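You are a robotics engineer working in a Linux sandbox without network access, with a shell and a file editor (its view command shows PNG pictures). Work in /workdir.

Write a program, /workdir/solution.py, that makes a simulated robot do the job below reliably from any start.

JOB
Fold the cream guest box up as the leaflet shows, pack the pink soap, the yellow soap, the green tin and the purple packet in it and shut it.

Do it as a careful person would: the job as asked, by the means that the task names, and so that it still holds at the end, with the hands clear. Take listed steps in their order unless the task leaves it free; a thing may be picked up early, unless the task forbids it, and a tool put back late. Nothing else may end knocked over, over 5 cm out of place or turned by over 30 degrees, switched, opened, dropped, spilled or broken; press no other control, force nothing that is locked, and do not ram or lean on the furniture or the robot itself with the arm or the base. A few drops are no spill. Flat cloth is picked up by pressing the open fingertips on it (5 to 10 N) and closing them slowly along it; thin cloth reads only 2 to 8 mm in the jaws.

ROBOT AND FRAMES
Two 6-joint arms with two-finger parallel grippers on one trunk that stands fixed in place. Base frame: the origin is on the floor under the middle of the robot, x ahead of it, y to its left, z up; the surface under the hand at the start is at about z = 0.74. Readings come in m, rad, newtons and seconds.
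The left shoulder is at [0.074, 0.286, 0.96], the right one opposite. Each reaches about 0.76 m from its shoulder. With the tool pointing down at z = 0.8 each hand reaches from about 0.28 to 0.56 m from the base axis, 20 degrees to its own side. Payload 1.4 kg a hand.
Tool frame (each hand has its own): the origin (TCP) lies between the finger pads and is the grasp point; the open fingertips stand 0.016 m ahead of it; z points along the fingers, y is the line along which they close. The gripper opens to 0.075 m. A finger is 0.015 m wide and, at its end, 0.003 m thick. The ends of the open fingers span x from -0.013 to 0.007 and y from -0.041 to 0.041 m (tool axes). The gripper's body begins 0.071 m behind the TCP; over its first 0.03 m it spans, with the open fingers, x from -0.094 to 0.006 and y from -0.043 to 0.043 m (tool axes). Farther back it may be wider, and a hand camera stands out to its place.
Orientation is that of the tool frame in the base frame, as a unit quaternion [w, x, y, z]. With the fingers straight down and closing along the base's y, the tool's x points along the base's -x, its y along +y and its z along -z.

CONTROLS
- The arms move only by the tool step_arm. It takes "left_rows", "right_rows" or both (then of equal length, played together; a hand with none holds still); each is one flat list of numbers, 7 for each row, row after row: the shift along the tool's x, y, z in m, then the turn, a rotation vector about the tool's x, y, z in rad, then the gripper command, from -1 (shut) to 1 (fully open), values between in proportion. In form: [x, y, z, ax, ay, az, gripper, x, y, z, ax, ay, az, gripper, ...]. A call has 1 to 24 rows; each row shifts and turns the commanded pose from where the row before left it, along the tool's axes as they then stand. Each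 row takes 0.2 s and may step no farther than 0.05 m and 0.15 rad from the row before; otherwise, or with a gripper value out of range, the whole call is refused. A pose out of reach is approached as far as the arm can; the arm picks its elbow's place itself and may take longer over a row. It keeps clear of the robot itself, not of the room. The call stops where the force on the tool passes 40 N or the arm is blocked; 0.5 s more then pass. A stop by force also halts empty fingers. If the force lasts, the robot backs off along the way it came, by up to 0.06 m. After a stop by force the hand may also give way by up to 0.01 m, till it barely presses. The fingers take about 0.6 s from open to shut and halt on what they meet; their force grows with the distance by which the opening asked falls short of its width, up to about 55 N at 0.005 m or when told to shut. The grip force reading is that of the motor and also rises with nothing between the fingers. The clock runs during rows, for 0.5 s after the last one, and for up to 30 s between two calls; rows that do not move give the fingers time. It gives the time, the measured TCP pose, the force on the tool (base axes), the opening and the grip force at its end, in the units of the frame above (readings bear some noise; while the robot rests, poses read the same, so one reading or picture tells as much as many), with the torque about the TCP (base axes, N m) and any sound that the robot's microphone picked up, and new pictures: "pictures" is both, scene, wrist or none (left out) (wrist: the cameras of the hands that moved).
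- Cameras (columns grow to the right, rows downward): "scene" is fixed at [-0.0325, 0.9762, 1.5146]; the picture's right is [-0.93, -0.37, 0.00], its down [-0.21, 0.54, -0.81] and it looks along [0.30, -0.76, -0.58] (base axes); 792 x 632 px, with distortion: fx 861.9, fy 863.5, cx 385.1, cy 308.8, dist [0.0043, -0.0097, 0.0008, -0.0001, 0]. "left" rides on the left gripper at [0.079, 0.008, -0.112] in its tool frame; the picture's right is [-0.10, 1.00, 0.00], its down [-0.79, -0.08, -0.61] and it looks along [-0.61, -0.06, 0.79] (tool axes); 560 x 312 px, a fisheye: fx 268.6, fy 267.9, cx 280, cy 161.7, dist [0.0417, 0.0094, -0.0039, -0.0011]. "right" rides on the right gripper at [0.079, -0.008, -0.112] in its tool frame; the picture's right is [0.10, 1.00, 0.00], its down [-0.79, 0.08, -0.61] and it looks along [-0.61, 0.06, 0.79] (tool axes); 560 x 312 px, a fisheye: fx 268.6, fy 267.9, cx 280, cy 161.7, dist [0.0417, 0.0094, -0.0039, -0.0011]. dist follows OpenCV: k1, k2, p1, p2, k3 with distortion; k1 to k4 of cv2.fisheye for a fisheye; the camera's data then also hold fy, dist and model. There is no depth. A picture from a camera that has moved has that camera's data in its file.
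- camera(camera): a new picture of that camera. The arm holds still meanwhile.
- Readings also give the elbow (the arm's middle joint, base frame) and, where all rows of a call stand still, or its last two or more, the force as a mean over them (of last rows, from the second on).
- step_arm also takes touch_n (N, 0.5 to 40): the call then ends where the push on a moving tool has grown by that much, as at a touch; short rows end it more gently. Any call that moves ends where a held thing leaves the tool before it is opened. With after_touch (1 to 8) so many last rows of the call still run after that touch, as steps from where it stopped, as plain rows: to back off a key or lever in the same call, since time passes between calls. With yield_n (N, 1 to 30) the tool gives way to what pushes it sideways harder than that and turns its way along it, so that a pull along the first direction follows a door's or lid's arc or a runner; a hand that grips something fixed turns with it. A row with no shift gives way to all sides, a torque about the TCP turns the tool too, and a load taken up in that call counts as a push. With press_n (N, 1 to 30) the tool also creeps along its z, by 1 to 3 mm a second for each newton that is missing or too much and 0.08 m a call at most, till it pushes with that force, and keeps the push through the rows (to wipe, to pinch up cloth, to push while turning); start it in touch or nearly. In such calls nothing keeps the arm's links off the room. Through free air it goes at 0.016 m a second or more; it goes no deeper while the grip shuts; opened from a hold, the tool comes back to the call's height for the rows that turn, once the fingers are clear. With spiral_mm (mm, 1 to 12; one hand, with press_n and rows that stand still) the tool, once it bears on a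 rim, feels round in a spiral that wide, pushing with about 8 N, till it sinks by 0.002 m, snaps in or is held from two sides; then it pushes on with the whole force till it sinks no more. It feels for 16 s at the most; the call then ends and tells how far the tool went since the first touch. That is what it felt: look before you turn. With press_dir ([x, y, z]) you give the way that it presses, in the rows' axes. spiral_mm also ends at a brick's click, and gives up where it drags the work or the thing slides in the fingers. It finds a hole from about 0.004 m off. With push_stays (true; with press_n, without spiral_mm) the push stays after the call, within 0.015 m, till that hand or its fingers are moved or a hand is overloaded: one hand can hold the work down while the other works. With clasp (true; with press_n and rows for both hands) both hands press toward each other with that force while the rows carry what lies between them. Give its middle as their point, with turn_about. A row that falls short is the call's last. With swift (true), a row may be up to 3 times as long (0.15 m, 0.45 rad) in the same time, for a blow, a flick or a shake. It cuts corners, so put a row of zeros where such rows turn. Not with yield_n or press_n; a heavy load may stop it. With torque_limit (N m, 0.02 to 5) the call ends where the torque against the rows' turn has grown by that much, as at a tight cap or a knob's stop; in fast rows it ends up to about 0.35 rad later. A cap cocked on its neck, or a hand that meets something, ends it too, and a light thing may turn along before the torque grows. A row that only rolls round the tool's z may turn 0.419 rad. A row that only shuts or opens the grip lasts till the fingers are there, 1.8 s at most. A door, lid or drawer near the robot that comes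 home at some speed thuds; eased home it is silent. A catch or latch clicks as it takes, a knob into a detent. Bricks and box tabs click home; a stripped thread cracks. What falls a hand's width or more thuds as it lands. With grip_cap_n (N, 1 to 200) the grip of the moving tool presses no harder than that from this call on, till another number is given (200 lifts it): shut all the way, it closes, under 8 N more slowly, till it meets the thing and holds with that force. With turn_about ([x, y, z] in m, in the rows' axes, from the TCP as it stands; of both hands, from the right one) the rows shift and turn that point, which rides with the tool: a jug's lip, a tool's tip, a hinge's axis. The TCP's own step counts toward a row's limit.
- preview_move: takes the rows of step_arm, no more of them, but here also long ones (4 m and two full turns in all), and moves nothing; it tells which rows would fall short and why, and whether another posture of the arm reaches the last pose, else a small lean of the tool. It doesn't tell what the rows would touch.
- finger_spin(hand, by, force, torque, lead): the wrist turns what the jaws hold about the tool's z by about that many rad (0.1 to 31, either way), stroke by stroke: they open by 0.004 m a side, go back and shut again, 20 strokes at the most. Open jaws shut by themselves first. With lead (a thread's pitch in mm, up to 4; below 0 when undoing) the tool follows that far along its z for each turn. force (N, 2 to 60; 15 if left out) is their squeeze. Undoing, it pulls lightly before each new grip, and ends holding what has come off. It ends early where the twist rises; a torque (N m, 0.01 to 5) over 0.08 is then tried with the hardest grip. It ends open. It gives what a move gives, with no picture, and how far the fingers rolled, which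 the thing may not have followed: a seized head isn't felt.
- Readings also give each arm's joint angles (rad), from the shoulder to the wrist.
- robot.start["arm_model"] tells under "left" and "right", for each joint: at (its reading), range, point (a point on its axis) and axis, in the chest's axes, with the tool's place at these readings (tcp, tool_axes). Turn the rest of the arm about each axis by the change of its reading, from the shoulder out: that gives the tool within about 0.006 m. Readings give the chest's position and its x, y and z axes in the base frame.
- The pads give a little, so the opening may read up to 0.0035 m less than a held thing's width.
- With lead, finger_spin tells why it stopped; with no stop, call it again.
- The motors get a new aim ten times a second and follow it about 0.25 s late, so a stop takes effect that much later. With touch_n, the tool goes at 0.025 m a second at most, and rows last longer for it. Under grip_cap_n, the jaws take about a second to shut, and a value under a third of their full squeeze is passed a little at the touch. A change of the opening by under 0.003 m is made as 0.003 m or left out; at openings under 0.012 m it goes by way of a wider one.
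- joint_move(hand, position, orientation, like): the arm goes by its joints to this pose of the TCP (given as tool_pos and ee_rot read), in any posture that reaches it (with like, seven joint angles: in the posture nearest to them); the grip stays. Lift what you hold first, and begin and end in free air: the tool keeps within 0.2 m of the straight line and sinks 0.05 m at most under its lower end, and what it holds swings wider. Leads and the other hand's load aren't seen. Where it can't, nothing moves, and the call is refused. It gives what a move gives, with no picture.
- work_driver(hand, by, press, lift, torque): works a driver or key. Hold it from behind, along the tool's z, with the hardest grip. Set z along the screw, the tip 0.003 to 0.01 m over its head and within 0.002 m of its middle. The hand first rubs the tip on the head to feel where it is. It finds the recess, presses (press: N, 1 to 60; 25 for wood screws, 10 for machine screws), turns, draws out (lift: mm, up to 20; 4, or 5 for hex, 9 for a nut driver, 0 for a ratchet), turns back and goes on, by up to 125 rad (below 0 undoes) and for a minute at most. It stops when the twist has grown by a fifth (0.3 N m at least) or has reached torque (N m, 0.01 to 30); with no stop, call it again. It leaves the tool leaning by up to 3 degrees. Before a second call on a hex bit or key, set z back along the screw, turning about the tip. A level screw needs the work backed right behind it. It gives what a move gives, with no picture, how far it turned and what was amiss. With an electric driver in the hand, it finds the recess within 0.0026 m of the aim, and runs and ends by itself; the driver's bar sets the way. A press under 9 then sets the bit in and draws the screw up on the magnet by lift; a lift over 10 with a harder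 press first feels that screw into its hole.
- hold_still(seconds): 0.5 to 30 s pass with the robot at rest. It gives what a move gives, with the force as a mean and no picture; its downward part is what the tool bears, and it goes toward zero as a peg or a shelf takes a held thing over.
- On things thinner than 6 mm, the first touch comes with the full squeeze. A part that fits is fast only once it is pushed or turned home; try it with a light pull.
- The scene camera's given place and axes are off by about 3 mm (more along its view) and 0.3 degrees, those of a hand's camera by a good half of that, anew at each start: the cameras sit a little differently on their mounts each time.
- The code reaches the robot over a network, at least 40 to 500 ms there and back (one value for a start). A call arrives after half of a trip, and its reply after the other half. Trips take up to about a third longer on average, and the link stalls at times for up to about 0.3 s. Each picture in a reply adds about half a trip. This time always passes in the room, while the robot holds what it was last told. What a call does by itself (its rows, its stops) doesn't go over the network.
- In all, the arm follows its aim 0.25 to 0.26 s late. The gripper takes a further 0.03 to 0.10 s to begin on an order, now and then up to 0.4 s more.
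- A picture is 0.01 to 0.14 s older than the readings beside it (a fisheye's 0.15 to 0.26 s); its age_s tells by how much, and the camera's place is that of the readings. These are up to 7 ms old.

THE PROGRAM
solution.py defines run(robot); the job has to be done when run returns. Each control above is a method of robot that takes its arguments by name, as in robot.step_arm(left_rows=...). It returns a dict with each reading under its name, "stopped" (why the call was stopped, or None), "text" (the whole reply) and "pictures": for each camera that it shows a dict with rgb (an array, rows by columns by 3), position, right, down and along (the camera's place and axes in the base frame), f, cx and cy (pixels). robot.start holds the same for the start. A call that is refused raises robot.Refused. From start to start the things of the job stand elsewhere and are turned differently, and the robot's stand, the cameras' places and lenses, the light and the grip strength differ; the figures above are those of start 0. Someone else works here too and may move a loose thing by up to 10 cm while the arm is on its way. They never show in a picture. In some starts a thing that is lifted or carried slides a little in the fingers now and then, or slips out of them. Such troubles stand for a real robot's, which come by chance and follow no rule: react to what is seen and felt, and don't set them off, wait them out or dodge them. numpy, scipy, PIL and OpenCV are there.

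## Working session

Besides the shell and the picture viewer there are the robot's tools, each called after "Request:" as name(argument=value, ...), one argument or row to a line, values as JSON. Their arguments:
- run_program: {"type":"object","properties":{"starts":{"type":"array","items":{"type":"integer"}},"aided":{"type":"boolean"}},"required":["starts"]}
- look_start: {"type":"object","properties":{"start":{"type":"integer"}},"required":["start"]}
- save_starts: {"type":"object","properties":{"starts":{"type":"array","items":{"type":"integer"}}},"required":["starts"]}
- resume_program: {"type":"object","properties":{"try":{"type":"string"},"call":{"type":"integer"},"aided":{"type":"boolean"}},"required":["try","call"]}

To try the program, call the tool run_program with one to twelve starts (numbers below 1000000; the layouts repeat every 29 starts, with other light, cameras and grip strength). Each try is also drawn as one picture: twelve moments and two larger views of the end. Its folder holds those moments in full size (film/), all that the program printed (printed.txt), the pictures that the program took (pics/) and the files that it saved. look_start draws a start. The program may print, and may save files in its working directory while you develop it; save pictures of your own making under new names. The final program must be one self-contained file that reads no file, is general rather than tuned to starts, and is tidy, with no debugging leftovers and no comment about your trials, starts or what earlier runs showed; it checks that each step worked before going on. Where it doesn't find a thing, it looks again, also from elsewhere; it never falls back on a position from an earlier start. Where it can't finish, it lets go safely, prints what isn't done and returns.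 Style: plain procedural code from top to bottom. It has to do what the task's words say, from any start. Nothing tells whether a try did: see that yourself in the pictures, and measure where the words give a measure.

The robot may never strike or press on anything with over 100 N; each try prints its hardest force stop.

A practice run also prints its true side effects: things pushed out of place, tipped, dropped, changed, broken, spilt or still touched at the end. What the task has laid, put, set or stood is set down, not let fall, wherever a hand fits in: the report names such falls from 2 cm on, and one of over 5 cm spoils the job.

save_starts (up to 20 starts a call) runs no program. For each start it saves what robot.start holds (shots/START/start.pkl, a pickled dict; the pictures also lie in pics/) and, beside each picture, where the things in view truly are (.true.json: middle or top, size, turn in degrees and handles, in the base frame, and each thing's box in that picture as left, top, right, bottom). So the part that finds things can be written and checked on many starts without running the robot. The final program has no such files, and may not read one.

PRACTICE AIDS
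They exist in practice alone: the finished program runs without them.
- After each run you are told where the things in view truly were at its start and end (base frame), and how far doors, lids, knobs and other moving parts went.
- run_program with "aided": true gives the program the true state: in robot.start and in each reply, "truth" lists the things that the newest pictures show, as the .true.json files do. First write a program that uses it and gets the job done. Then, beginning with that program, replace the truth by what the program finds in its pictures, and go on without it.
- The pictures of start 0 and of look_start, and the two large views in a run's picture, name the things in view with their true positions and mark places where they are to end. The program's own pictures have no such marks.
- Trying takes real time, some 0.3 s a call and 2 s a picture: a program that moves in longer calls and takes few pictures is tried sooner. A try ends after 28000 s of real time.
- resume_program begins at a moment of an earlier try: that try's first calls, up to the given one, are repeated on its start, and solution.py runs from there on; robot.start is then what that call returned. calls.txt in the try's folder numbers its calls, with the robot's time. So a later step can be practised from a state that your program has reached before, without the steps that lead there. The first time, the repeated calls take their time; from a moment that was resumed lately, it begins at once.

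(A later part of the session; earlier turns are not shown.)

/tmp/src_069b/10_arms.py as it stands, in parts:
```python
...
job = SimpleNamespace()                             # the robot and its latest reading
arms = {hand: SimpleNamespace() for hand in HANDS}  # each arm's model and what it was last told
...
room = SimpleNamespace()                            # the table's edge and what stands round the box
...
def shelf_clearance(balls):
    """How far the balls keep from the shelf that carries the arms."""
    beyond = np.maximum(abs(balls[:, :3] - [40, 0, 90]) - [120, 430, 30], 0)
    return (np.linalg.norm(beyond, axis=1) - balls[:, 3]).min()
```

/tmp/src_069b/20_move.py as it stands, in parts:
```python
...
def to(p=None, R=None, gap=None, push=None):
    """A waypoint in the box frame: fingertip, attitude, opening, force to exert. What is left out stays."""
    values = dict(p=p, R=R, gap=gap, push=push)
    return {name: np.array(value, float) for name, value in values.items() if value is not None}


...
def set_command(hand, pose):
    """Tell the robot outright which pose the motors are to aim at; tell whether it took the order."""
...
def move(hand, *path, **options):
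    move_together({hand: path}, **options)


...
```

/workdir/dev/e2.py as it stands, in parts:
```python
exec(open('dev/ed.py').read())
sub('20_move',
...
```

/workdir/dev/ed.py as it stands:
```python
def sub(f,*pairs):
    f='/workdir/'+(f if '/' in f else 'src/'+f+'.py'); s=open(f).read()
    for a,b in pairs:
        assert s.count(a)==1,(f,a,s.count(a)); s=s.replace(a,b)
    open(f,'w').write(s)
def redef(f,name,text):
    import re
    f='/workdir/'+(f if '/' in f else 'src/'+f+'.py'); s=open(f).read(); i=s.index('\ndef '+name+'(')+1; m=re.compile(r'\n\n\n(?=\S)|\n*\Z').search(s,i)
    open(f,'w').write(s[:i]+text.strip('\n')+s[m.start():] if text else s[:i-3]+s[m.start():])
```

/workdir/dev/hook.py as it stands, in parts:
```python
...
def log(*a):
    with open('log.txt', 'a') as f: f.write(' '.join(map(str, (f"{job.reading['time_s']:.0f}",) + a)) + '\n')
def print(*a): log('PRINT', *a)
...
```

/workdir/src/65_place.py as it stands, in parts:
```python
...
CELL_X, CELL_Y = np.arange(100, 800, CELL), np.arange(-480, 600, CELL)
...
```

```bash
cd /workdir; awk '$1>=261 && $1<=385' runs/072_start170/log.txt | cut -c1-170
```

```text
261 LOOK9 389,146,-1 e2.0,0.2,0.5 227/0.63/1 436/0.72/2 548/0.77/2  LS=86(84)
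261 MARK fold_side call 168
266 . unpin r:65.5,-134.3,7.9 F-3,0,3 g13.3/0 box2,0,0 
269 . unpin r:65.4,-135.7,17.9 F1,-0,-0 g16.0/0 box2,0,0 
274 . pin r:-27.3,-138.5,12.6 F-2,-1,2 g0.0/42 box2,0,0 
277 . pin r:-27.7,-139.1,3.2 F-2,1,16 g0.0/42  
280 LOOK10 389,147,-1 e1.6,0.2,0.6 330/0.84/99  RS=2(1)
285 . pinch_up l:75.9,-0.8,9.0 F-0,-0,1 g54.1/0  
288 . pinch_up l:84.6,-1.2,-0.4 F-1,-1,24 g43.9/3  
289 . pinch_up l:82.9,-1.9,-0.4 F3,1,24 g43.5/21  
292 . pinch_up l:76.4,-4.4,-0.4 F2,-1,23 g40.5/5  RS=41
293 . pinch_up l:79.5,-2.3,-0.2 F-1,-0,24 g41.8/12  RS=19
295 . pinch_up l:80.1,1.2,29.9 F-2,1,-2 g52.0/0  RS=17
298 LOOK11 388,148,-1 e1.4,-0.6,0.3 401/0.85/68  RS=18(17)
302 . scoop l:131.2,-0.3,8.9 F-2,1,1 g35.0/0  RS=9
303 . feel_tabl l:131.1,-1.0,5.2 F1,0,2 g35.0/0  RS=3
304 . feel_tabl l:131.0,-0.9,3.2 F1,1,3 g35.0/0  RS=-0
305 . feel_tabl l:131.1,-0.7,3.1 F-1,-0,3 g35.0/0  
306 . feel_tabl l:131.1,-0.8,2.9 F1,-0,4 g34.7/0  
308 . scoop l:130.7,-1.0,5.5 F1,-1,-0 g35.0/0  RS=3
309 . scoop l:122.5,-1.0,6.1 F-1,-0,0 g35.0/0  RS=5
310 . scoop l:122.4,-1.0,6.1 F2,-0,1 g35.0/0  
312 . scoop l:91.8,-2.2,29.5 F1,0,-0 g0.0/41  RS=8
312 PRINT turn_up was stopped: the right side is not between the fingers
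315 . let_go l:104.5,-1.3,79.2 F-7,2,-0 g13.9/0  
316 LOOK12 388,147,-1 e2.0,-0.3,0.3 296/0.77/7  RS=9(8)
321 . pinch_up l:77.6,-1.3,9.8 F-0,0,1 g54.1/0 box2,-0,0 
324 . pinch_up l:83.1,-3.4,-1.0 F2,-0,24 g43.9/0  RS=9
326 . pinch_up l:83.2,-3.6,-0.7 F3,-0,24 g42.8/16  
329 . pinch_up l:76.3,-5.5,-0.5 F1,-2,25 g40.5/2  RS=51
330 . pinch_up l:78.2,-2.9,-0.9 F2,-1,22 g42.2/12  RS=28
332 . pinch_up l:79.9,-0.1,24.9 F3,-2,-1 g52.4/0  RS=22
335 LOOK13 385,148,-0 e3.5,-1.2,-0.3 366/0.84/40  RS=23(22)
339 . scoop l:132.0,-1.8,13.5 F6,-2,0 g36.0/0 box3,-1,-0 RS=15
340 . feel_tabl l:132.7,-0.2,2.8 F-6,2,2 g36.0/0 box3,-1,-0 RS=-0
341 . feel_tabl l:132.7,-0.7,3.0 F-2,0,3 g36.0/0 box3,-1,-0 
342 . feel_tabl l:132.7,-0.7,2.8 F-2,-0,3 g36.0/0 box3,-1,-0 
343 . feel_tabl l:133.0,-0.8,2.9 F-2,-1,4 g36.0/0 box3,-1,-0 
345 . scoop l:131.5,-0.7,6.1 F2,-0,0 g36.0/0 box3,-1,-0 RS=4
346 . scoop l:121.4,0.2,7.2 F2,-0,-1 g36.0/0 box3,-1,-0 RS=7
347 . scoop l:120.8,0.2,6.5 F3,-1,2 g36.0/0 box3,-1,-0 
349 . scoop l:91.2,-0.4,27.7 F1,0,-1 g0.0/42 box3,-1,-0 RS=9
349 PRINT turn_up was stopped: the right side is not between the fingers
352 . let_go l:103.3,-0.3,75.3 F-7,3,0 g13.9/0 box3,-1,-0 
353 LOOK14 388,147,-1 e0.8,-0.3,0.1 361/0.84/77  RS=10(9)
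358 . pinch_up l:77.5,-1.5,7.6 F-1,-1,1 g53.7/0  
361 . pinch_up l:83.5,-4.0,-0.3 F-1,1,25 g44.2/2  
362 . pinch_up l:84.1,-4.1,-0.4 F3,-0,23 g42.2/14  
365 . pinch_up l:76.7,-5.3,-1.0 F0,-1,26 g39.8/2  RS=49
366 . pinch_up l:79.8,-3.4,-0.5 F-2,1,24 g41.1/10  RS=28
368 . pinch_up l:79.4,0.8,27.1 F2,-2,-1 g52.4/0  RS=21
371 LOOK15 387,150,-0 e2.2,-2.5,-0.2 420/0.86/54  RS=21(21)
375 . scoop l:132.3,-0.3,10.0 F5,-1,-0 g37.1/0 box2,-3,-0 RS=9
376 . feel_tabl l:132.4,0.0,3.2 F-2,-1,3 g37.1/0 box2,-3,-0 RS=0
377 . feel_tabl l:132.9,0.1,3.2 F-1,2,2 g37.1/0 box2,-3,-0 
378 . feel_tabl l:132.9,0.0,3.0 F-2,1,2 g37.1/0 box2,-3,-0 
380 . feel_tabl l:133.0,0.1,2.7 F-2,0,4 g37.1/0 box2,-3,-0 
381 . scoop l:131.9,-0.2,4.6 F1,0,2 g37.1/0 box2,-3,-0 RS=2
382 . scoop l:122.8,-1.3,6.0 F2,-1,1 g37.1/0 box2,-3,-0 RS=5
383 . scoop l:121.6,-1.3,5.7 F3,-0,1 g37.1/0 box2,-3,-0 
385 . scoop l:92.1,-1.0,26.2 F1,0,0 g0.0/41 box2,-3,-0 RS=9
385 PRINT turn_up was stopped: the right side is not between the fingers
```

```bash
cd /workdir; cat > dev/sc.py <<'E'
import glob,re,sys
for f in sorted(sum([glob.glob(f'/workdir/runs/{g}_*/log.txt') for g in sys.argv[1:]],[])):
    L=open(f).read().split('\n'); n=0
    for i,l in enumerate(L):
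        if 'turn_up was stopped' in l:
            n+=1
            if n>3: break
            j=max(k for k in range(i) if 'LOOK' in L[k]); w=L[j].split()
            print(f.split('/')[-2].replace('start',''),w[0],w[3],w[-1],'|',*[(lambda w:w[2][0]+':'+','.join(str(round(float(x))) for x in w[3][2:].split(',')[::2])+'F'+w[4].split(',')[-1]+''.join('['+x+']' for x in w[6:] if x[:2] in('LS','RS','LW','RW','lw','rw','LF')))(x.split()) for x in L[j+1:i] if ' . ' in x])
E
python3 dev/sc.py 069 072 | cut -c1-260
```

```text
069_118 371 e0.2,0.7,0.3 lfe=0(-12) | s:133,9F0 f:135,5F2[RS=10] f:135,4F3[RS=9] f:134,4F4 s:131,5F-1[RS=13] s:124,7F1 s:124,5F0 s:91,35F-0[RS=15]
069_121 395 e0.1,-0.6,0.1 RS=14(13) | s:130,3F0 f:133,2F1 f:134,2F1[RS=11] f:134,1F2[RS=8] f:134,0F2 f:134,0F4 s:130,1F-1[RS=10] s:124,4F0 s:123,2F-0 s:92,32F1[RS=12]
069_122 326 e-0.2,0.5,-0.4 RS=17(15) | s:133,9F0 f:133,5F1[RS=12] f:134,5F2[RS=11] f:134,3F3[RS=6] f:135,2F5[RS=3] s:131,4F-1[RS=11] s:123,6F-2[RS=14] s:124,6F-0 s:88,28F-0[RS=13]
069_128 294 e-0.5,-1.7,-0.4 LS=19(19) | s:-133,10F1 f:-135,5F5[LS=13] s:-133,8F-2 s:-125,7F1 s:-125,6F0 s:-87,35F1
069_130 280 e-0.1,1.5,0.0 RS=19(18) | s:132,10F-0 f:134,1F1[RS=16] f:135,1F-0[RS=14] f:134,1F2 f:135,0F3[RS=11] f:135,0F3 s:130,0F1[RS=13] s:124,4F0[RS=16] s:124,2F0 s:86,24F-0[RS=18]
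069_130 320 e0.1,0.6,0.4 RS=17(16) | s:132,7F1 f:133,1F1 f:134,1F2[RS=14] f:133,0F2[RS=11] f:134,0F3 f:134,0F4[RS=9] s:132,1F-0[RS=13] s:124,3F-1[RS=15] s:124,0F0 s:90,27F-1
069_131 322 e-1.8,0.9,0.3 lfe=0(-9) | s:132,4F-0[RS=10] f:131,4F1 f:132,2F2[RS=6] f:133,2F6 s:130,3F-0[RS=10] s:123,5F0[RS=13] s:123,4F-0 s:91,33F-0
069_132 194 e0.0,-0.3,0.2 LS=19(18) | s:-129,8F2 f:-126,2F7 s:-124,5F-1 s:-116,4F1 s:-116,4F1 s:-98,27F-0[LS=13]
069_132 376 e0.7,0.4,-0.5 RS=16(16) | s:132,8F-0 f:131,0F-0 f:131,0F1 f:131,0F3[RS=14] f:132,0F2 f:132,-1F2[RS=12] s:129,0F0 s:123,2F0[RS=14] s:123,0F-0 s:91,28F1[RS=16]
069_132 825 e0.6,-1.0,0.2 lw=26(19) | s:-118,8F1 f:-117,1F2 f:-117,-1F1 f:-116,-3F1 f:-116,-5F-0 f:-116,-7F0[lw=16] s:-115,-5F-1 s:-106,-6F0 s:-106,-7F0
069_139 139 e-0.6,-1.8,0.2 LS=18(17) | s:-133,9F2 f:-128,2F1 f:-128,1F5 s:-127,6F-1 s:-117,3F1 s:-117,3F-0 s:-98,29F-1[LS=12]
072_162 271 e0.6,-1.2,0.3 rfe=0(-7) | s:-136,52F1 f:-140,45F1 f:-140,44F0 f:-139,41F-0 f:-140,39F1 f:-140,37F1 s:-137,84F-1 s:-126,80F-1 s:-126,76F0 s:-90,114F0
072_162 311 e0.2,-0.4,0.8 rfe=0(-7) | s:-128,17F1 f:-129,9F0 f:-130,7F0 f:-129,6F0 f:-130,3F0 f:-130,3F2[LS=20] s:-125,15F-0 s:-117,11F0[LS=16] s:-117,8F1[LS=11] s:-81,39F-0[LS=15]
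072_162 350 e0.9,2.4,1.0 rfe=0(-7) | s:-135,27F1 f:-137,18F1 f:-138,16F-0 f:-137,13F1 f:-137,11F-0 f:-137,9F1 s:-133,31F-0 s:-122,26F0 s:-123,21F0 s:-89,53F-0
072_163 156 e0.8,-1.5,0.3 LS=13(16) | s:-132,9F2
072_163 822 e1.1,-0.4,0.6 rw=13(13) | s:120,5F-1 f:120,1F2 f:120,1F2 f:120,1F3 f:120,1F4 s:117,1F1 s:110,4F-0 s:110,3F0 s:89,27F-0[rw=11]
072_166 260 e1.1,0.5,-0.0 RS=19(18) | s:132,7F1 f:130,0F0 f:131,0F3[RS=15] f:131,0F2 f:131,-1F2 f:131,-1F3 s:129,0F-0 s:123,2F-1 s:124,2F-0 s:90,27F0[RS=18]
072_170 298 e1.4,-0.6,0.3 RS=18(17) | s:131,9F1[RS=9] f:131,5F2[RS=3] f:131,3F3[RS=-0] f:131,3F3 f:131,3F4 s:131,6F-0[RS=3] s:122,6F0[RS=5] s:122,6F1 s:92,30F-0[RS=8]
072_170 335 e3.5,-1.2,-0.3 RS=23(22) | s:132,14F0[RS=15] f:133,3F2[RS=-0] f:133,3F3 f:133,3F3 f:133,3F4 s:132,6F0[RS=4] s:121,7F-1[RS=7] s:121,6F2 s:91,28F-1[RS=9]
072_170 371 e2.2,-2.5,-0.2 RS=21(21) | s:132,10F-0[RS=9] f:132,3F3[RS=0] f:133,3F2 f:133,3F2 f:133,3F4 s:132,5F2[RS=2] s:123,6F1[RS=5] s:122,6F1 s:92,26F0[RS=9]
072_173 156 e-0.9,1.7,0.1 LS=15(18) | s:-132,9F2 f:-131,2F8 s:-128,6F-1 s:-118,4F-0 s:-118,4F0 s:-100,30F0[LS=12]
```

```bash
cd /workdir; awk '$1>=268 && $1<=507' runs/072_start162/log.txt | grep -v "pinch_up\|feel_tabl" | cut -c1-190 | head -42; awk '$1>=155 && $1<=166' runs/072_start163/log.txt | cut -c1-190
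```

```text
271 LOOK10 342,153,-1 e0.6,-1.2,0.3 562/0.79/69  LS=14(12) rfe=0(-7)
271    !! s ["left hand OOR: row 2 (row 2: the arm would meet the robot's body; short by 0.017 m and 0.017 rad)"]
275 . scoop l:-136.5,-2.2,52.4 F0,0,1 g31.0/0  
284 . scoop l:-136.7,-4.3,84.4 F-1,0,-1 g31.0/0  
285 . scoop l:-126.5,-2.5,80.2 F-1,0,-1 g31.0/0  
286 . scoop l:-126.2,-2.8,75.9 F1,0,0 g31.0/0  
288 . scoop l:-90.0,-2.0,114.4 F-1,1,0 g0.0/40  
288 PRINT turn_up was stopped: the left side is not between the fingers
291 . let_go l:-89.9,-1.9,166.1 F-1,1,-3 g13.9/0  
293 LOOK11 341,150,-1 e0.8,2.1,0.2 582/0.84/47  LS=11(12) rfe=0(-7)
298    !! s ["left hand OOR: row 11 (row 11: the arm would meet the robot's body; short by 0.008 m and 0.035 rad)"]
311 LOOK12 344,153,-1 e0.2,-0.4,0.8 566/0.81/61  LS=22(21) rfe=0(-7)
311    !! s ["left hand OOR: row 4 (row 4: the arm would meet the robot's body; short by 0.01 m and 0.0 rad)"]
315 . scoop l:-127.5,-0.4,16.7 F-0,1,1 g38.6/0  
322 . scoop l:-125.2,-1.1,15.4 F0,-2,-0 g38.6/0  
324 . scoop l:-117.0,0.2,10.7 F-0,0,0 g38.6/0  LS=16
325 . scoop l:-116.6,0.1,7.6 F-1,0,1 g38.6/0  LS=11
327 . scoop l:-81.4,-0.0,38.8 F-1,1,-0 g0.0/40  LS=15
327 PRINT turn_up was stopped: the left side is not between the fingers
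329 . let_go l:-81.1,0.8,89.7 F1,-1,-1 g13.9/0  
332 LOOK13 343,150,-1 e1.0,2.6,0.9 618/0.83/74  LS=16(15) rfe=0(-7)
336    !! s ["left hand OOR: row 11 (row 11: the arm would meet the robot's body; short by 0.006 m and 0.017 rad)"]
350 LOOK14 344,151,-1 e0.9,2.4,1.0 626/0.84/77  LS=25(24) rfe=0(-7)
350    !! s ["left hand OOR: row 3 (row 3: the arm would meet the robot's body; short by 0.005 m and 0.0 rad)"]
354 . scoop l:-135.4,1.1,27.1 F-1,1,1 g39.7/0 box1,2,1 
361 . scoop l:-133.2,-1.0,30.9 F0,-0,-0 g39.7/0 box1,2,1 
362 . scoop l:-122.5,-0.1,26.0 F-1,1,0 g39.7/0 box1,2,1 
364 . scoop l:-123.2,0.4,20.7 F0,1,0 g39.7/0 box1,2,1 
366 . scoop l:-88.9,0.1,52.6 F-0,-0,-0 g0.0/39 box1,2,1 
366 PRINT turn_up was stopped: the left side is not between the fingers
369 . let_go l:-89.2,0.1,103.2 F0,-0,-2 g13.9/0 box1,2,1 
371 LOOK15 344,150,-1 e0.7,2.6,0.9 583/0.84/64  LS=23(24) rfe=0(-7)
371    !! s ["left hand OOR: row 4 (row 4: the arm would meet the robot's body; short by 0.009 m and 0.0 rad)"]
375 . scoop l:-127.3,0.7,17.0 F-0,0,1 g38.9/0 box1,3,1 
382 . scoop l:-125.9,-1.2,14.6 F-1,-0,-0 g38.9/0 box1,3,1 
384 . scoop l:-124.0,1.7,9.8 F-2,0,1 g39.1/1 box1,3,-0 LS=16
385 . scoop l:-124.4,1.7,6.5 F-1,-0,3 g39.1/1 box1,3,-0 LS=11
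387 . scoop l:-82.3,-0.5,37.8 F-1,1,0 g0.0/38 box10,5,-3 LS=17
387 PRINT turn_up was stopped: the left side is not between the fingers
389 . let_go l:-82.3,0.3,87.3 F1,-1,-2 g13.9/0 box10,5,-3 
392 LOOK16 353,153,-5 e1.0,1.7,0.2 622/0.81/99  LS=17(17) rfe=0(-7)
396    !! s ["left hand OOR: row 12 (row 12: the arm would meet the robot's body; short by 0.007 m and 0.035 rad)"]
156 LOOK5 401,165,-18 e0.8,-1.5,0.3 435/0.98/61  LS=13(16)
160 . scoop l:-131.8,-0.4,8.8 F-1,-0,2 g27.8/0  
160    !! s ['stopped in row 3 (left hand): the force on the tool passed its limit at 40 N (the readings are from after the stop)']
163 PRINT turn_up was stopped: stopped in row 3 (left hand): the force on the tool passed its limit at 40 N (the readings are from after the stop)
166 . let_go l:-141.5,0.6,53.9 F1,-1,-1 g41.9/0  
```

```bash
cd /workdir; cat src/10_arms.py src/20_move.py
```

```text
"""Fold the cream guest box from its flat blank, pack the four things in it and shut it.

Lengths are in mm, angles in degrees (joint angles in rad) and forces in N. Heights count from the
table top. The box frame has its origin in the middle of the box's base, with the front wall toward
-y. A fold reads 0 when flat and 90 when the box is shut.
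"""
from types import SimpleNamespace

import cv2
import numpy as np
from scipy.ndimage import map_coordinates, minimum_filter1d
from scipy.spatial.transform import Rotation

HANDS = ('left', 'right')
OTHER = {'left': 'right', 'right': 'left'}
TABLE = np.array([0, 0, 740.0])

job = SimpleNamespace()                             # the robot and its latest reading
arms = {hand: SimpleNamespace() for hand in HANDS}  # each arm's model and what it was last told
box = SimpleNamespace()                             # the box's pose and folds, as last seen
room = SimpleNamespace()                            # the table's edge and what stands round the box


# ---------------------------------------------------------------------------------- rotations

def cos_sin(angle):
    return np.array([np.cos(np.radians(angle)), np.sin(np.radians(angle))])


def rotation(vector):
    return cv2.Rodrigues(np.array(vector, float))[0]


def rotation_vector(matrix):
    return Rotation.from_matrix(matrix).as_rotvec()


def rot_x(angle):
    return rotation([np.radians(angle), 0, 0])


def rot_y(angle):
    return rotation([0, np.radians(angle), 0])


def rot_z(angle):
    return rotation([0, 0, np.radians(angle)])


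def wrapped(angle):
    return (angle + 180) % 360 - 180


def unit(vectors):
    return vectors / (np.linalg.norm(vectors, axis=-1, keepdims=True) + 1e-9)


def attitude(heading, lean=0, toward=0):
    """Fingers down, their broad side toward heading; the hand leans over in the direction toward."""
    return rot_z(toward) @ rot_y(lean) @ rot_z(heading - toward) @ np.diag([-1.0, 1, -1])


# ---------------------------------------------------------------------------------- the arms

JOINTS = [0, 1, 3, 4, 5, 6]
MID_POSTURE = np.array([0, 0.5, 1.3, 1.0, 1.57, 0])
LINK_WEIGHT = 9.81 * np.array([1.47, 0.98, 0.47, 0.4, 0.7])
STIFFNESS = np.array([80, 80, 80, 10, 10, 10]) * 1e3    # of the motors, N mm / rad
FLEX = np.array([0, 0.74, 0.74, 5, 5, 0]) / 1e6         # between motor and link, rad / N mm
PLAY = np.array([1.5, 0.6, 0.5, 0.3, 0, 0]) / 1e3       # half the backlash
LAG = np.array([2.2, 6.5, 5, 3.5, 4, 4.5]) / 1e3        # how far friction holds a motor back


def nominal_chain(start, hand):
    model = start['arm_model'][hand]
    chest = np.array(start['chest axes']).T
    origin = 1e3 * np.array(start['chest position']) - TABLE
    return dict(at=np.array(model['at'])[JOINTS],
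                limits=np.array(model['range'])[JOINTS],
                points=1e3 * np.array(model['point'])[JOINTS] @ chest.T + origin,
                axes=unit(np.array(model['axis'])[JOINTS] @ chest.T),
                tcp=1e3 * chest @ model['tcp'] + origin,
                R=Rotation.from_matrix(chest @ np.array(model['tool_axes']).T).as_matrix())


def corrected_chain(chain, errors):
    """The chain with six joint offsets, a shift of its foot and a tilt of its foot."""
    tilt = rotation([errors[9], errors[10], 0])
    foot = chain['points'][0]
    return dict(chain, at=chain['at'] - errors[:6], axes=chain['axes'] @ tilt.T, R=tilt @ chain['R'],
                points=(chain['points'] - foot) @ tilt.T + foot + errors[6:9],
                tcp=tilt @ (chain['tcp'] - foot) + foot + errors[6:9])


def forward(chain, q):
    """The tool's place and axes, and each joint's point and axis."""
    R, shift = np.eye(3), np.zeros(3)
    points, axes = np.empty((6, 3)), np.empty((6, 3))
    for i, angle in enumerate(q - chain['at']):
        points[i] = R @ chain['points'][i] + shift
        axes[i] = R @ chain['axes'][i]
        R = R @ rotation(chain['axes'][i] * angle)
        shift = points[i] - R @ chain['points'][i]
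    return R @ chain['tcp'] + shift, R @ chain['R'], points, axes


def inverse(chain, p, R, q):
    """Joint angles near q for a tool pose, and their least distance from a limit (-9: out of reach)."""
    for _ in range(60):
        p_now, R_now, points, axes = forward(chain, q)
        error = np.r_[p - p_now, 200 * rotation_vector(R @ R_now.T)]
        if np.linalg.norm(error) < 0.02:
            break
        J = np.vstack([np.cross(axes, p_now - points).T, 200 * axes.T])
        step = np.linalg.solve(J.T @ J + 10 * np.eye(6), J.T @ error)
        q = q + step * min(1, 0.4 / np.abs(step).max())
        q[2] = max(q[2], -0.1)
    margin = np.min([q - chain['limits'][:, 0], chain['limits'][:, 1] - q])
    return q, margin if np.linalg.norm(error) < 1 else -9


def row_of_balls(start, end, radius, count):
    return np.c_[np.linspace(start, end, count), np.full(count, radius)]


def arm_parts(chain, q, gap):
    """The arm as convex groups of balls (x, y, z, radius); the fingers and the palm come first."""
    p, R, points, axes = forward(chain, q)
    sections = ((14, -3, 3), (7, -9, 4), (0, -17, 5.5), (-10, -28, 7.5), (-20, -40, 11.5), (-32, -55, 17),
                (-52, -94, 23))
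    hand = [np.vstack([row_of_balls([back + t / 2, side * (gap + t) / 2, z], [6 - t / 2, side * (gap + t) / 2, z],
                                    t / 2, 5) for z, back, t in sections]) for side in (-1, 1)]
    hand += [np.vstack([row_of_balls([-78, y, -80], [-10, y, -80], 19, 4) for y in (-25, 0, 25)]),
             row_of_balls([-44, 0, -165], [-44, 0, -110], 33, 3),
             row_of_balls([-10, 0, -112], [70, 0, -112], 7, 6),
             np.array([[82, 0, -116, 17]])]
    forearm = unit(points[3] - points[2])
    wrist = p + R @ [-44, 0, -165]
    outward = unit(points[4] - wrist)
    return [np.c_[part[:, :3] @ R.T + p, part[:, 3]] for part in hand] + [
        row_of_balls(points[3] + 35 * outward, wrist + 60 * outward, 36, 3),
        row_of_balls(points[2] + 58 * np.cross(forearm, axes[2]) + 15 * forearm, points[3], 36, 8),
        row_of_balls(0.3 * points[1] + 0.7 * points[2], points[2], 45, 2)]


def shelf_clearance(balls):
    """How far the balls keep from the shelf that carries the arms."""
    beyond = np.maximum(abs(balls[:, :3] - [40, 0, 90]) - [120, 430, 30], 0)
    return (np.linalg.norm(beyond, axis=1) - balls[:, 3]).min()


# ---------------------------------------------------------------------------------- moving

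FINGERTIP = np.array([2.0, 0, 16])
NO_PUSH = (0, 0, 0)
WAIT = {}


def to(p=None, R=None, gap=None, push=None):
    """A waypoint in the box frame: fingertip, attitude, opening, force to exert. What is left out stays."""
    values = dict(p=p, R=R, gap=gap, push=push)
    return {name: np.array(value, float) for name, value in values.items() if value is not None}


def take_reading(reply):
    job.reading = reply
    job.clicks += reply['text'].partition('heard:')[2].count('click')


def hold_still(seconds):
    take_reading(job.robot.hold_still(seconds=seconds))


def read_pose(hand):
    w, x, y, z = job.reading[hand + '_ee_rot']
    return 1e3 * np.array(job.reading[hand + '_tool_pos']) - TABLE, Rotation.from_quat([x, y, z, w]).as_matrix()


def read_gap(hand):
    return 1e3 * job.reading[hand + '_gripper_width']


def link_angles(hand, p, R):
    """The angles of the links while the motors read this tool pose."""
    near = np.array(job.reading[hand + '_joint angles'])[JOINTS]
    return inverse(arms[hand].nominal, p, R, near)[0] + arms[hand].give


def sag(chain, q):
    """How far the arm's own weight turns each link beyond its motor."""
    _, R, points, axes = forward(chain, q)
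    centres = np.array([(points[1] + points[2]) / 2, (points[2] + points[3]) / 2, points[3], points[4],
                        points[5] + 30 * R[:, 2]])
    lever = np.array([LINK_WEIGHT[max(j - 1, 0):] @ (centres[max(j - 1, 0):] - points[j]) for j in range(6)])
    return FLEX * (lever[:, 0] * axes[:, 1] - lever[:, 1] * axes[:, 0])


def set_up(robot):
    job.robot, job.reading, job.clicks = robot, robot.start, 0
    box.pose, box.folds = np.zeros(3), dict.fromkeys(PANELS, 0.0)
    room.scene_camera, room.things, room.far_side = {}, {}, np.full(len(CELL_Y), CELL_X[-1])
    for hand, arm in arms.items():
        arm.nominal = arm.chain = nominal_chain(robot.start, hand)
        arm.errors, arm.give, arm.heading = np.zeros(17), np.zeros(6), np.zeros(6)
        p, R = arm.command = read_pose(hand)
        arm.give = sag(arm.nominal, link_angles(hand, p, R))
        arm.q = link_angles(hand, p, R)
        arm.gap, arm.push, arm.finger, arm.pinning = read_gap(hand), np.zeros(3), 0, None
        arm.squeeze = arm.astray = False
        camera = camera_of(robot.start['pictures'][hand])
        arm.mount = R.T @ (camera['p'] - p), R.T @ camera['R']


def from_box(points, pose):
    return np.asarray(points) @ rot_z(pose[2]).T + [pose[0], pose[1], 0]


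def into_box(points, pose):
    return (np.asarray(points) - [pose[0], pose[1], 0]) @ rot_z(pose[2])


def guided_point(hand, gap):
    """The point that waypoints lead: between the fingertips, or the tip of finger -1 or 1."""
    return FINGERTIP + [0, arms[hand].finger * gap / 2, 0]


def tip_at(hand, q, gap):
    p, R = forward(arms[hand].chain, q)[:2]
    return into_box(p + R @ guided_point(hand, gap), box.pose), rot_z(-box.pose[2]) @ R


def aimed_tip(hand):
    return tip_at(hand, arms[hand].q, arms[hand].gap)


def measured_tip(hand):
    return tip_at(hand, link_angles(hand, *read_pose(hand)), read_gap(hand))[0]


def posture(hand, p, R, gap, near, pose):
    """Joint angles and their margin for a waypoint, with the box at this pose."""
    R = rot_z(pose[2]) @ R
    return inverse(arms[hand].chain, from_box(p, pose) - R @ guided_point(hand, gap), R, near)


def best_posture(hand, p, R, gap, pose):
    tries = [posture(hand, p, R, gap, MID_POSTURE + [0, 0, 0, 0, 0, roll], pose) for roll in (-1.2, 1.2)]
    return max(tries, key=lambda found: found[1])


def can_hold(hand, p, R, pose):
    """Whether the arm reaches a waypoint with ease, clear of its shelf and of what stands behind the box."""
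    arm = arms[hand]
    q, margin = best_posture(hand, p, R, 30, pose)
    if margin < 0.1:
        return False
    as_read, truly = (np.vstack(arm_parts(chain, q, 30)[:-1]) for chain in (arm.nominal, arm.chain))
    return (shelf_clearance(as_read) > 22 and shelf_clearance(truly) > 6
            and (truly @ [1, 0, -0.5, 1] < np.interp(truly[:, 1], CELL_Y, room.far_side)).all())


def grip_value(hand):
    return -1.0 if arms[hand].squeeze else float(np.clip(arms[hand].gap / 37.5 - 1, -1, 1))


def motor_row(hand, p, R, gap, push):
    """What to tell the motors so that the soft arm reaches a waypoint and pushes as asked."""
    arm = arms[hand]
    q, margin = posture(hand, p, R, gap, arm.q, box.pose)
    if margin < -0.2:
        raise InterruptedError('out of reach')
    arm.heading = np.clip(arm.heading + (q - arm.q) / 0.004, -1, 1)
    arm.q, arm.gap, arm.push = q, float(gap), push
    _, _, points, axes = forward(arm.chain, q)
    torque = np.cross(axes, from_box(p, box.pose) - points) @ (rot_z(box.pose[2]) @ push)
    arm.give = sag(arm.nominal, q) - FLEX * torque - PLAY * arm.heading
    motors = q - arm.give + torque / STIFFNESS + LAG * arm.heading
    aim = forward(arm.nominal, np.clip(motors, *(arm.nominal['limits'] + [0.07, -0.07]).T))
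    return aim[0], aim[1], grip_value(hand)


def rows_needed(start, end, speed, turn):
    change = (end['push'] - start['push']) @ start['R']
    angle = np.degrees(np.linalg.norm(rotation_vector(start['R'].T @ end['R'])))
    return int(np.ceil(max(1, np.linalg.norm(end['p'] - start['p']) / speed,
                           angle / turn + 0.6 * np.linalg.norm(change[:2]),
                           np.linalg.norm(change / [2.5, 2.5, 6]))))


def plan_rows(paths, speed, turn):
    now = {hand: to(*aimed_tip(hand), arms[hand].gap, arms[hand].push) for hand in paths}
    rows = {hand: [] for hand in paths}
    for k in range(max(map(len, paths.values()))):
        goal = {hand: {**now[hand], **path[min(k, len(path) - 1)]} for hand, path in paths.items()}
        count = max(rows_needed(now[hand], goal[hand], speed, turn) for hand in paths)
        for hand in paths:
            start, end = now[hand], goal[hand]
            twist = rotation_vector(start['R'].T @ end['R'])
            for s in np.arange(1, count + 1) / count:
                p, gap, push = (start[name] * (1 - s) + end[name] * s for name in ('p', 'gap', 'push'))
                rows[hand].append(motor_row(hand, p, start['R'] @ rotation(twist * s), gap, push))
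        now = goal
    return list(zip(*rows.values()))


def play_rows(hands, rows, options):
    """Send one call's worth of rows and return how many of them are done."""
    numbers = {hand + '_rows': [] for hand in hands}
    sources, done = [], 0
    while len(sources) < 24 and done < len(rows):
        steps = []
        for hand, (p, R, _) in zip(hands, rows[done]):
            p0, R0 = arms[hand].command
            steps.append(np.r_[R0.T @ (p - p0), rotation_vector(R0.T @ R)])
        excess = max(1, *[max(np.linalg.norm(s[:3]) / 49, np.linalg.norm(s[3:]) / 0.149) for s in steps])
        for hand, step, row in zip(hands, np.array(steps) / excess, rows[done]):
            p0, R0 = arms[hand].command
            arms[hand].command = p0 + R0 @ step[:3], R0 @ rotation(step[3:])
            numbers[hand + '_rows'] += [*map(float, step[:3] / 1e3), *map(float, step[3:]), row[2]]
        sources.append(done)
        done += excess == 1
    take_reading(job.robot.step_arm(**numbers, **options))
    text = job.reading['text']
    for hand in hands:
        arms[hand].astray |= f'{hand} hand out of reach' in text
    stop = job.reading['stopped']
    if stop and 'left the tool' in text:    # as card does all the time, while it folds
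        if 'stopped in row ' in text:
            done = max(1, sources[int(text.split('stopped in row ')[1].split()[0]) - 1])
        take_up_after_stop({hand: row[:2] for hand, row in zip(hands, rows[min(done, len(rows) - 1)])})
    elif stop:
        take_up_after_stop({hand: read_pose(hand) for hand in hands})
        raise InterruptedError(stop.split(';')[0])
    return done


def set_command(hand, pose):
    """Tell the robot outright which pose the motors are to aim at; tell whether it took the order."""
    x, y, z, w = Rotation.from_matrix(pose[1]).as_quat()
    try:
        take_reading(job.robot.joint_move(hand=hand, position=((pose[0] + TABLE) / 1e3).tolist(),
                                          orientation=[w, x, y, z], like=list(job.reading[hand + '_joint angles'])))
    except job.robot.Refused:
        arms[hand].astray = True
        return False
    arms[hand].astray = bool(job.reading['stopped'])
    arms[hand].command = read_pose(hand) if arms[hand].astray else pose
    return not arms[hand].astray


def take_up_after_stop(moving):
    """A stop makes both hands slack: give the resting one its command again, and the moving ones these poses."""
    poses = {**{hand: arms[hand].command for hand in HANDS if hand not in moving}, **moving}
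    for _ in range(3):
        for hand in HANDS:
            arms[hand].command = read_pose(hand)
        if all([set_command(hand, pose) for hand, pose in poses.items()]):
            return


def start_afresh(hand):
    """Plan from where the hand really is."""
    arm = arms[hand]
    arm.q, arm.gap, arm.push = link_angles(hand, *read_pose(hand)), read_gap(hand), np.zeros(3)


def move_together(paths, speed=36, turn=7.5, **options):
    """Lead hands through their waypoints, by speed and turn a row. A stop raises InterruptedError."""
    try:
        rows = plan_rows(paths, speed, turn)
        while rows:
            rows = rows[play_rows(list(paths), rows, options):]
    except InterruptedError:
        for hand in paths:
            start_afresh(hand)
        raise


def move(hand, *path, **options):
    move_together({hand: path}, **options)


def rise(hand, height):
    x, y, z = aimed_tip(hand)[0]
    if z < height - 1:
        move(hand, to(push=NO_PUSH), to([x, y, height]))


def catch_up(hand, tolerance):
    """Friction leaves the hand short of its aim: lead it on, level, till it is there."""
    goal = aimed_tip(hand)[0]
    for _ in range(3):
        missing = (goal - measured_tip(hand)) * [1, 1, 0]
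        if np.linalg.norm(missing) < tolerance:
            return
        move(hand, to(aimed_tip(hand)[0] + missing), WAIT, speed=10)


def travel(hand, p, R, gap):
    """Go straight to a waypoint in free air, rolling the wrist the way that its range allows."""
    drift = abs(link_angles(hand, *read_pose(hand)) - arms[hand].q).max()
    if (arms[hand].astray or drift > 0.025) and set_command(hand, read_pose(hand)):
        start_afresh(hand)
    start, q_start = aimed_tip(hand)[0], arms[hand].q
    q_end = best_posture(hand, p, R, gap, box.pose)[0]
    between = [to(start * (1 - s) + np.array(p) * s, tip_at(hand, q_start * (1 - s) + q_end * s, gap)[1], gap)
               for s in (0.25, 0.5, 0.75)]
    move(hand, *between, to(p, R, gap))


def let_go(hand):
    """Stop pushing, open a little and draw the fingers back along their length."""
    arms[hand].finger, arms[hand].squeeze = 0, False
    for _ in range(3):
        p, R = aimed_tip(hand)
        try:
            return move(hand, to(push=NO_PUSH), to(gap=min(75, read_gap(hand) + 14)), WAIT, WAIT, to(p - 50 * R[:, 2]),
                        speed=12, grip_cap_n=200)
        except InterruptedError as reason:
            print(f'the {hand} hand is caught: {reason}')


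def carefully(hand, step, *details):
    """Carry out a step; if the hand is stopped on the way, take it back so that the step can be tried again."""
    try:
        step(*details)
    except InterruptedError as reason:
        print(f'{step.__name__} was stopped: {reason}')
        let_go(hand)
        return False
    return True
```

```bash
cd /workdir; python3 - <<'E'
import glob,re,collections
C=collections.defaultdict(list)
for f in sorted(glob.glob('runs/069_*/log.txt')+glob.glob('runs/072_*/log.txt')):
    L=open(f).read().split('\n'); mark='start'
    for i,l in enumerate(L):
        if ' MARK ' in l: mark=l.split()[2]
        if '!!' in l and 'left the tool' not in l and 'heard' not in l:
            nxt=next((x.split()[2] if ' . ' in x else x.split()[1][:4] for x in L[i+1:] if x and '!!' not in x),'')
            kind=re.sub(r'[\d.]+','',l.split('!!')[1]); kind=re.sub(r'rows? [, ]*','',kind)[:90]
            C[mark,nxt,kind].append(f.split('start')[1].split('/')[0]+':'+''.join(re.findall(r'short by 0.0?(\d+) m',l)[:1]))
for k,v in sorted(C.items()): print(*k,len(v),*v[:8])
E
```

```text
fold_lid PRIN  s ['stopped in (left hand): the force on the tool passed its limit at  N (the readings ar 1 132:
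fold_side pin  s ["right hand OOR: (: the arm would meet the robot's body; short by  m and  rad)"] 1 162:13
fold_side pinch_up  s ["left hand OOR: (: the arm would meet the robot's body; short by  m and  rad)"] 5 162:09 162:08 162:06 162:07 162:1
fold_side scoop  s ["left hand OOR: (: the arm would meet the robot's body; short by  m and  rad)"] 5 162:17 162:1 162:05 162:09 162:03
fold_sides_and_ears scoop  s ["left hand OOR: (: the arm would meet the robot's body; short by  m and  rad)"] 1 116:03
lock_front PRIN  s ['stopped in (left hand): the force on the tool passed its limit at  N (the readings ar 1 124:
lock_front PRIN  s ['stopped in (right hand): the force on the tool passed its limit at  N (the readings a 3 128: 131: 139:
start PRIN  s ['stopped in (left hand): the force on the tool passed its limit at  N (the readings ar 1 163:
tuck_flap let_go  s ["right hand OOR: (: the arm would meet the robot's body; short by  m and  rad)"] 1 136:05
```

```bash
cd /workdir; python3 - <<'E'
exec(open('dev/ed.py').read())
sub('20_move',("    room.scene_camera, room.things, room.far_side = {}, {}, np.full(len(CELL_Y), CELL_X[-1])\n","    room.scene_camera, room.things, room.far_side = {}, {}, np.full(len(CELL_Y), CELL_X[-1])\n    room.shelf_margin = 22\n"),
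("shelf_clearance(as_read) > 22","shelf_clearance(as_read) > room.shelf_margin"),
("    stop = job.reading['stopped']\n","    if \"would meet the robot's body\" in text:\n        room.shelf_margin = min(room.shelf_margin + 6, 34)\n    stop = job.reading['stopped']\n"),
("    move(hand, *between, to(p, R, gap))\n","    move(hand, *between, to(p, R, gap))\n    if arms[hand].astray:\n        set_command(hand, arms[hand].command)\n"))
E
grep -n "scoop(" src/*.py; cat src/85_shut.py
```

```text
src/60_flaps.py:123:def scoop(hand, flap, fold, lean, R):
src/60_flaps.py:167:    radius = scoop('left', flap, box.folds[flap.name], lean, leaning(flap, lean))
src/60_flaps.py:201:        radius = scoop('left', flap, fold, lean, leaning(flap, lean))
src/70_fold.py:121:    radius = scoop('right', flap, box.folds['wall top'] + box.folds['inner wall'], 40, from_front(40)) - 6.8


# ---------------------------------------------------------------------------------- shutting

TUCK_TOTAL = 155    # of back wall and lid: the flap's edge then hangs just over the front wall
LOWERED_LID = {'back wall': 90.0, 'lid': 68.5, 'lid flap': 54.0}
SHUT_LID = {'back wall': 87.0, 'lid': 96.0, 'lid flap': 84.0}
RELEASED_LID = {'back wall': 52.0, 'lid': 50.0, 'lid flap': 50.0}


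def pushing_lid(wall, total, force, extra=NO_PUSH):
    """The left fingertip on the lid's back, or the finger against its top edge while it leans back."""
    p = on_lid(wall, total, 65, -HALF)
    p[1] = max(p[1], on_lid(wall, total, 124.5)[1]) + 1
    return to(p, attitude(0, min(25, 27 - 0.6 * (total - TUCK_TOTAL)), 90), 74, lid_push(total, force) + extra)


def lower_lid():
    """Push the lid over from behind, while the right hand backs the box up at its front wall."""
    def pushed(total):
        share = min(1, (total - start) / 45)
        force = share if total - lid < 90 else 2.6
        return pushing_lid(min(90, total - lid - 4 * share), total, force, (0, 0, -0.3 * force))

    lid, start = box.folds['lid'], min(lid_total(), 130)
    arms['right'].finger = 0
    rise('right', 75)
    travel('right', (0, -95, 60), from_front(38), 0)
    move('right', to((0, -78, 32)), WAIT, to((0, -69, 32)), WAIT, speed=10)
    arms['left'].finger = -LID_FLAP.outer_finger
    first = pushed(start)
    top = on_lid(start - lid, start, 150)[2] + 20
    rise('left', top)
    travel('left', (0, first['p'][1] + 50, top), first['R'], 74)
    move('left', to(first['p'] + [0, 40, 0]))
    move('left', first, speed=12)
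    way = [pushed(total) for total in np.linspace(start, 137, 11)[1:]]
    backing = [to(push=-point['push'] * [0, 1, 0]) for point in way]
    move_together({'left': way + [WAIT], 'right': backing + [WAIT]}, speed=10)
    move_together({'left': [pushing_lid(90, TUCK_TOTAL, 2.6), WAIT], 'right': [to(push=(0, 1, 0)), WAIT]}, speed=6)
    if measured_tip('left')[2] > 79:
        raise InterruptedError('a wing does not go in')
    box.folds.update(LOWERED_LID)
    move('right', to(push=NO_PUSH), to((0, -125, 45)))


def tuck_flap():
    """Bend the springy flap in with the right fingertips, and lower it behind the front wall with the lid."""
    def bending(total, fold, force, off=0):
        along, out = (np.r_[0, cos_sin(total + fold - turn)] for turn in (0, 90))
        p = on_lid(wall, total, 123.1) + 22 * along + (HALF + off) * out
        return to(p + [0, -2, -0.6], from_front(17, 8), 0, (0, force, 0))

    def together(sink, total, fold, force):
        backing = pushing_lid(90, TUCK_TOTAL + sink, 2.6, (0, -0.75 * force, -0.1 * force))
        move_together({'left': [backing, WAIT], 'right': [bending(total, fold, force), WAIT]}, speed=5)
        if measured_tip('right')[1] > -36:
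            raise InterruptedError('the fingers slid off the lid flap')

    look_from('right', *FRONT_VIEW, lid_states((85, 91), (54, 84)), any_fold('lid flap', 20, 100))
    move('left', pushing_lid(90, TUCK_TOTAL, 2.6), WAIT, speed=6)
    wall, start, fold = np.clip(box.folds['back wall'], 86, 91), lid_total(), box.folds['lid flap']
    height = measured_tip('left')[2]
    if not 150 < start < 166:
        raise InterruptedError('the lid is not where its flap can be tucked in')
    travel('right', bending(start, fold, 0, 35)['p'], from_front(17, 8), 0)
    move('right', bending(start, fold, 0, 8), WAIT, speed=15)
    move('right', bending(start, fold, 0), WAIT, speed=4)
    together(0, (start + 165) / 2, (fold + 104) / 2, 2)
    for force in (4.5, 5.5, 6):
        for sink, total in ((0, 164), (7, 167), (13, 171)):
            together(sink, total, 104, force)
        if start + (height - measured_tip('left')[2]) / 1.1 > 168 and measured_tip('right')[2] < 50:
            break
    else:
        raise InterruptedError('the lid flap does not go in')
    move_together({'left': [pushing_lid(90, TUCK_TOTAL + 15, 2.6, (0, 0, -2)), WAIT],
                   'right': [to(push=NO_PUSH), to(aimed_tip('right')[0] + [0, -7, 20]), to((0, -95, 70))]}, speed=10)


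def press_lid_home():
    move('left', pushing_lid(90, 183, 7), WAIT, speed=5)
    hold_still(15)
    box.folds.update(SHUT_LID)


def release_lid():
    move_together({'left': [to(push=NO_PUSH)], 'right': [to(push=NO_PUSH), to((0, -110, 70))]}, speed=12)
    move('left', to((0, max(135, measured_tip('left')[1]), 160)), speed=15)
    hold_still(4)


def shut_lid():
    states = [{**state, 'lid flap': 85.0 if sum(state.values()) > 165 else 45.0}
              for state in lid_states((42, 63), (14, 70)) + lid_states((82, 90), (60, 99))]
    for _ in range(3):
        if off_place() > 70:
            bring_to_work_place(30)
        try:
            lower_lid()
            tuck_flap()
            press_lid_home()
        except (InterruptedError, RuntimeError) as reason:
            print(f'shutting was stopped: {reason}')
            box.folds.update(RELEASED_LID)
        release_lid()
        look_from('right', *FRONT_VIEW, states)
        if lid_total() > 174:
            return
    raise RuntimeError('the lid does not stay shut')
```

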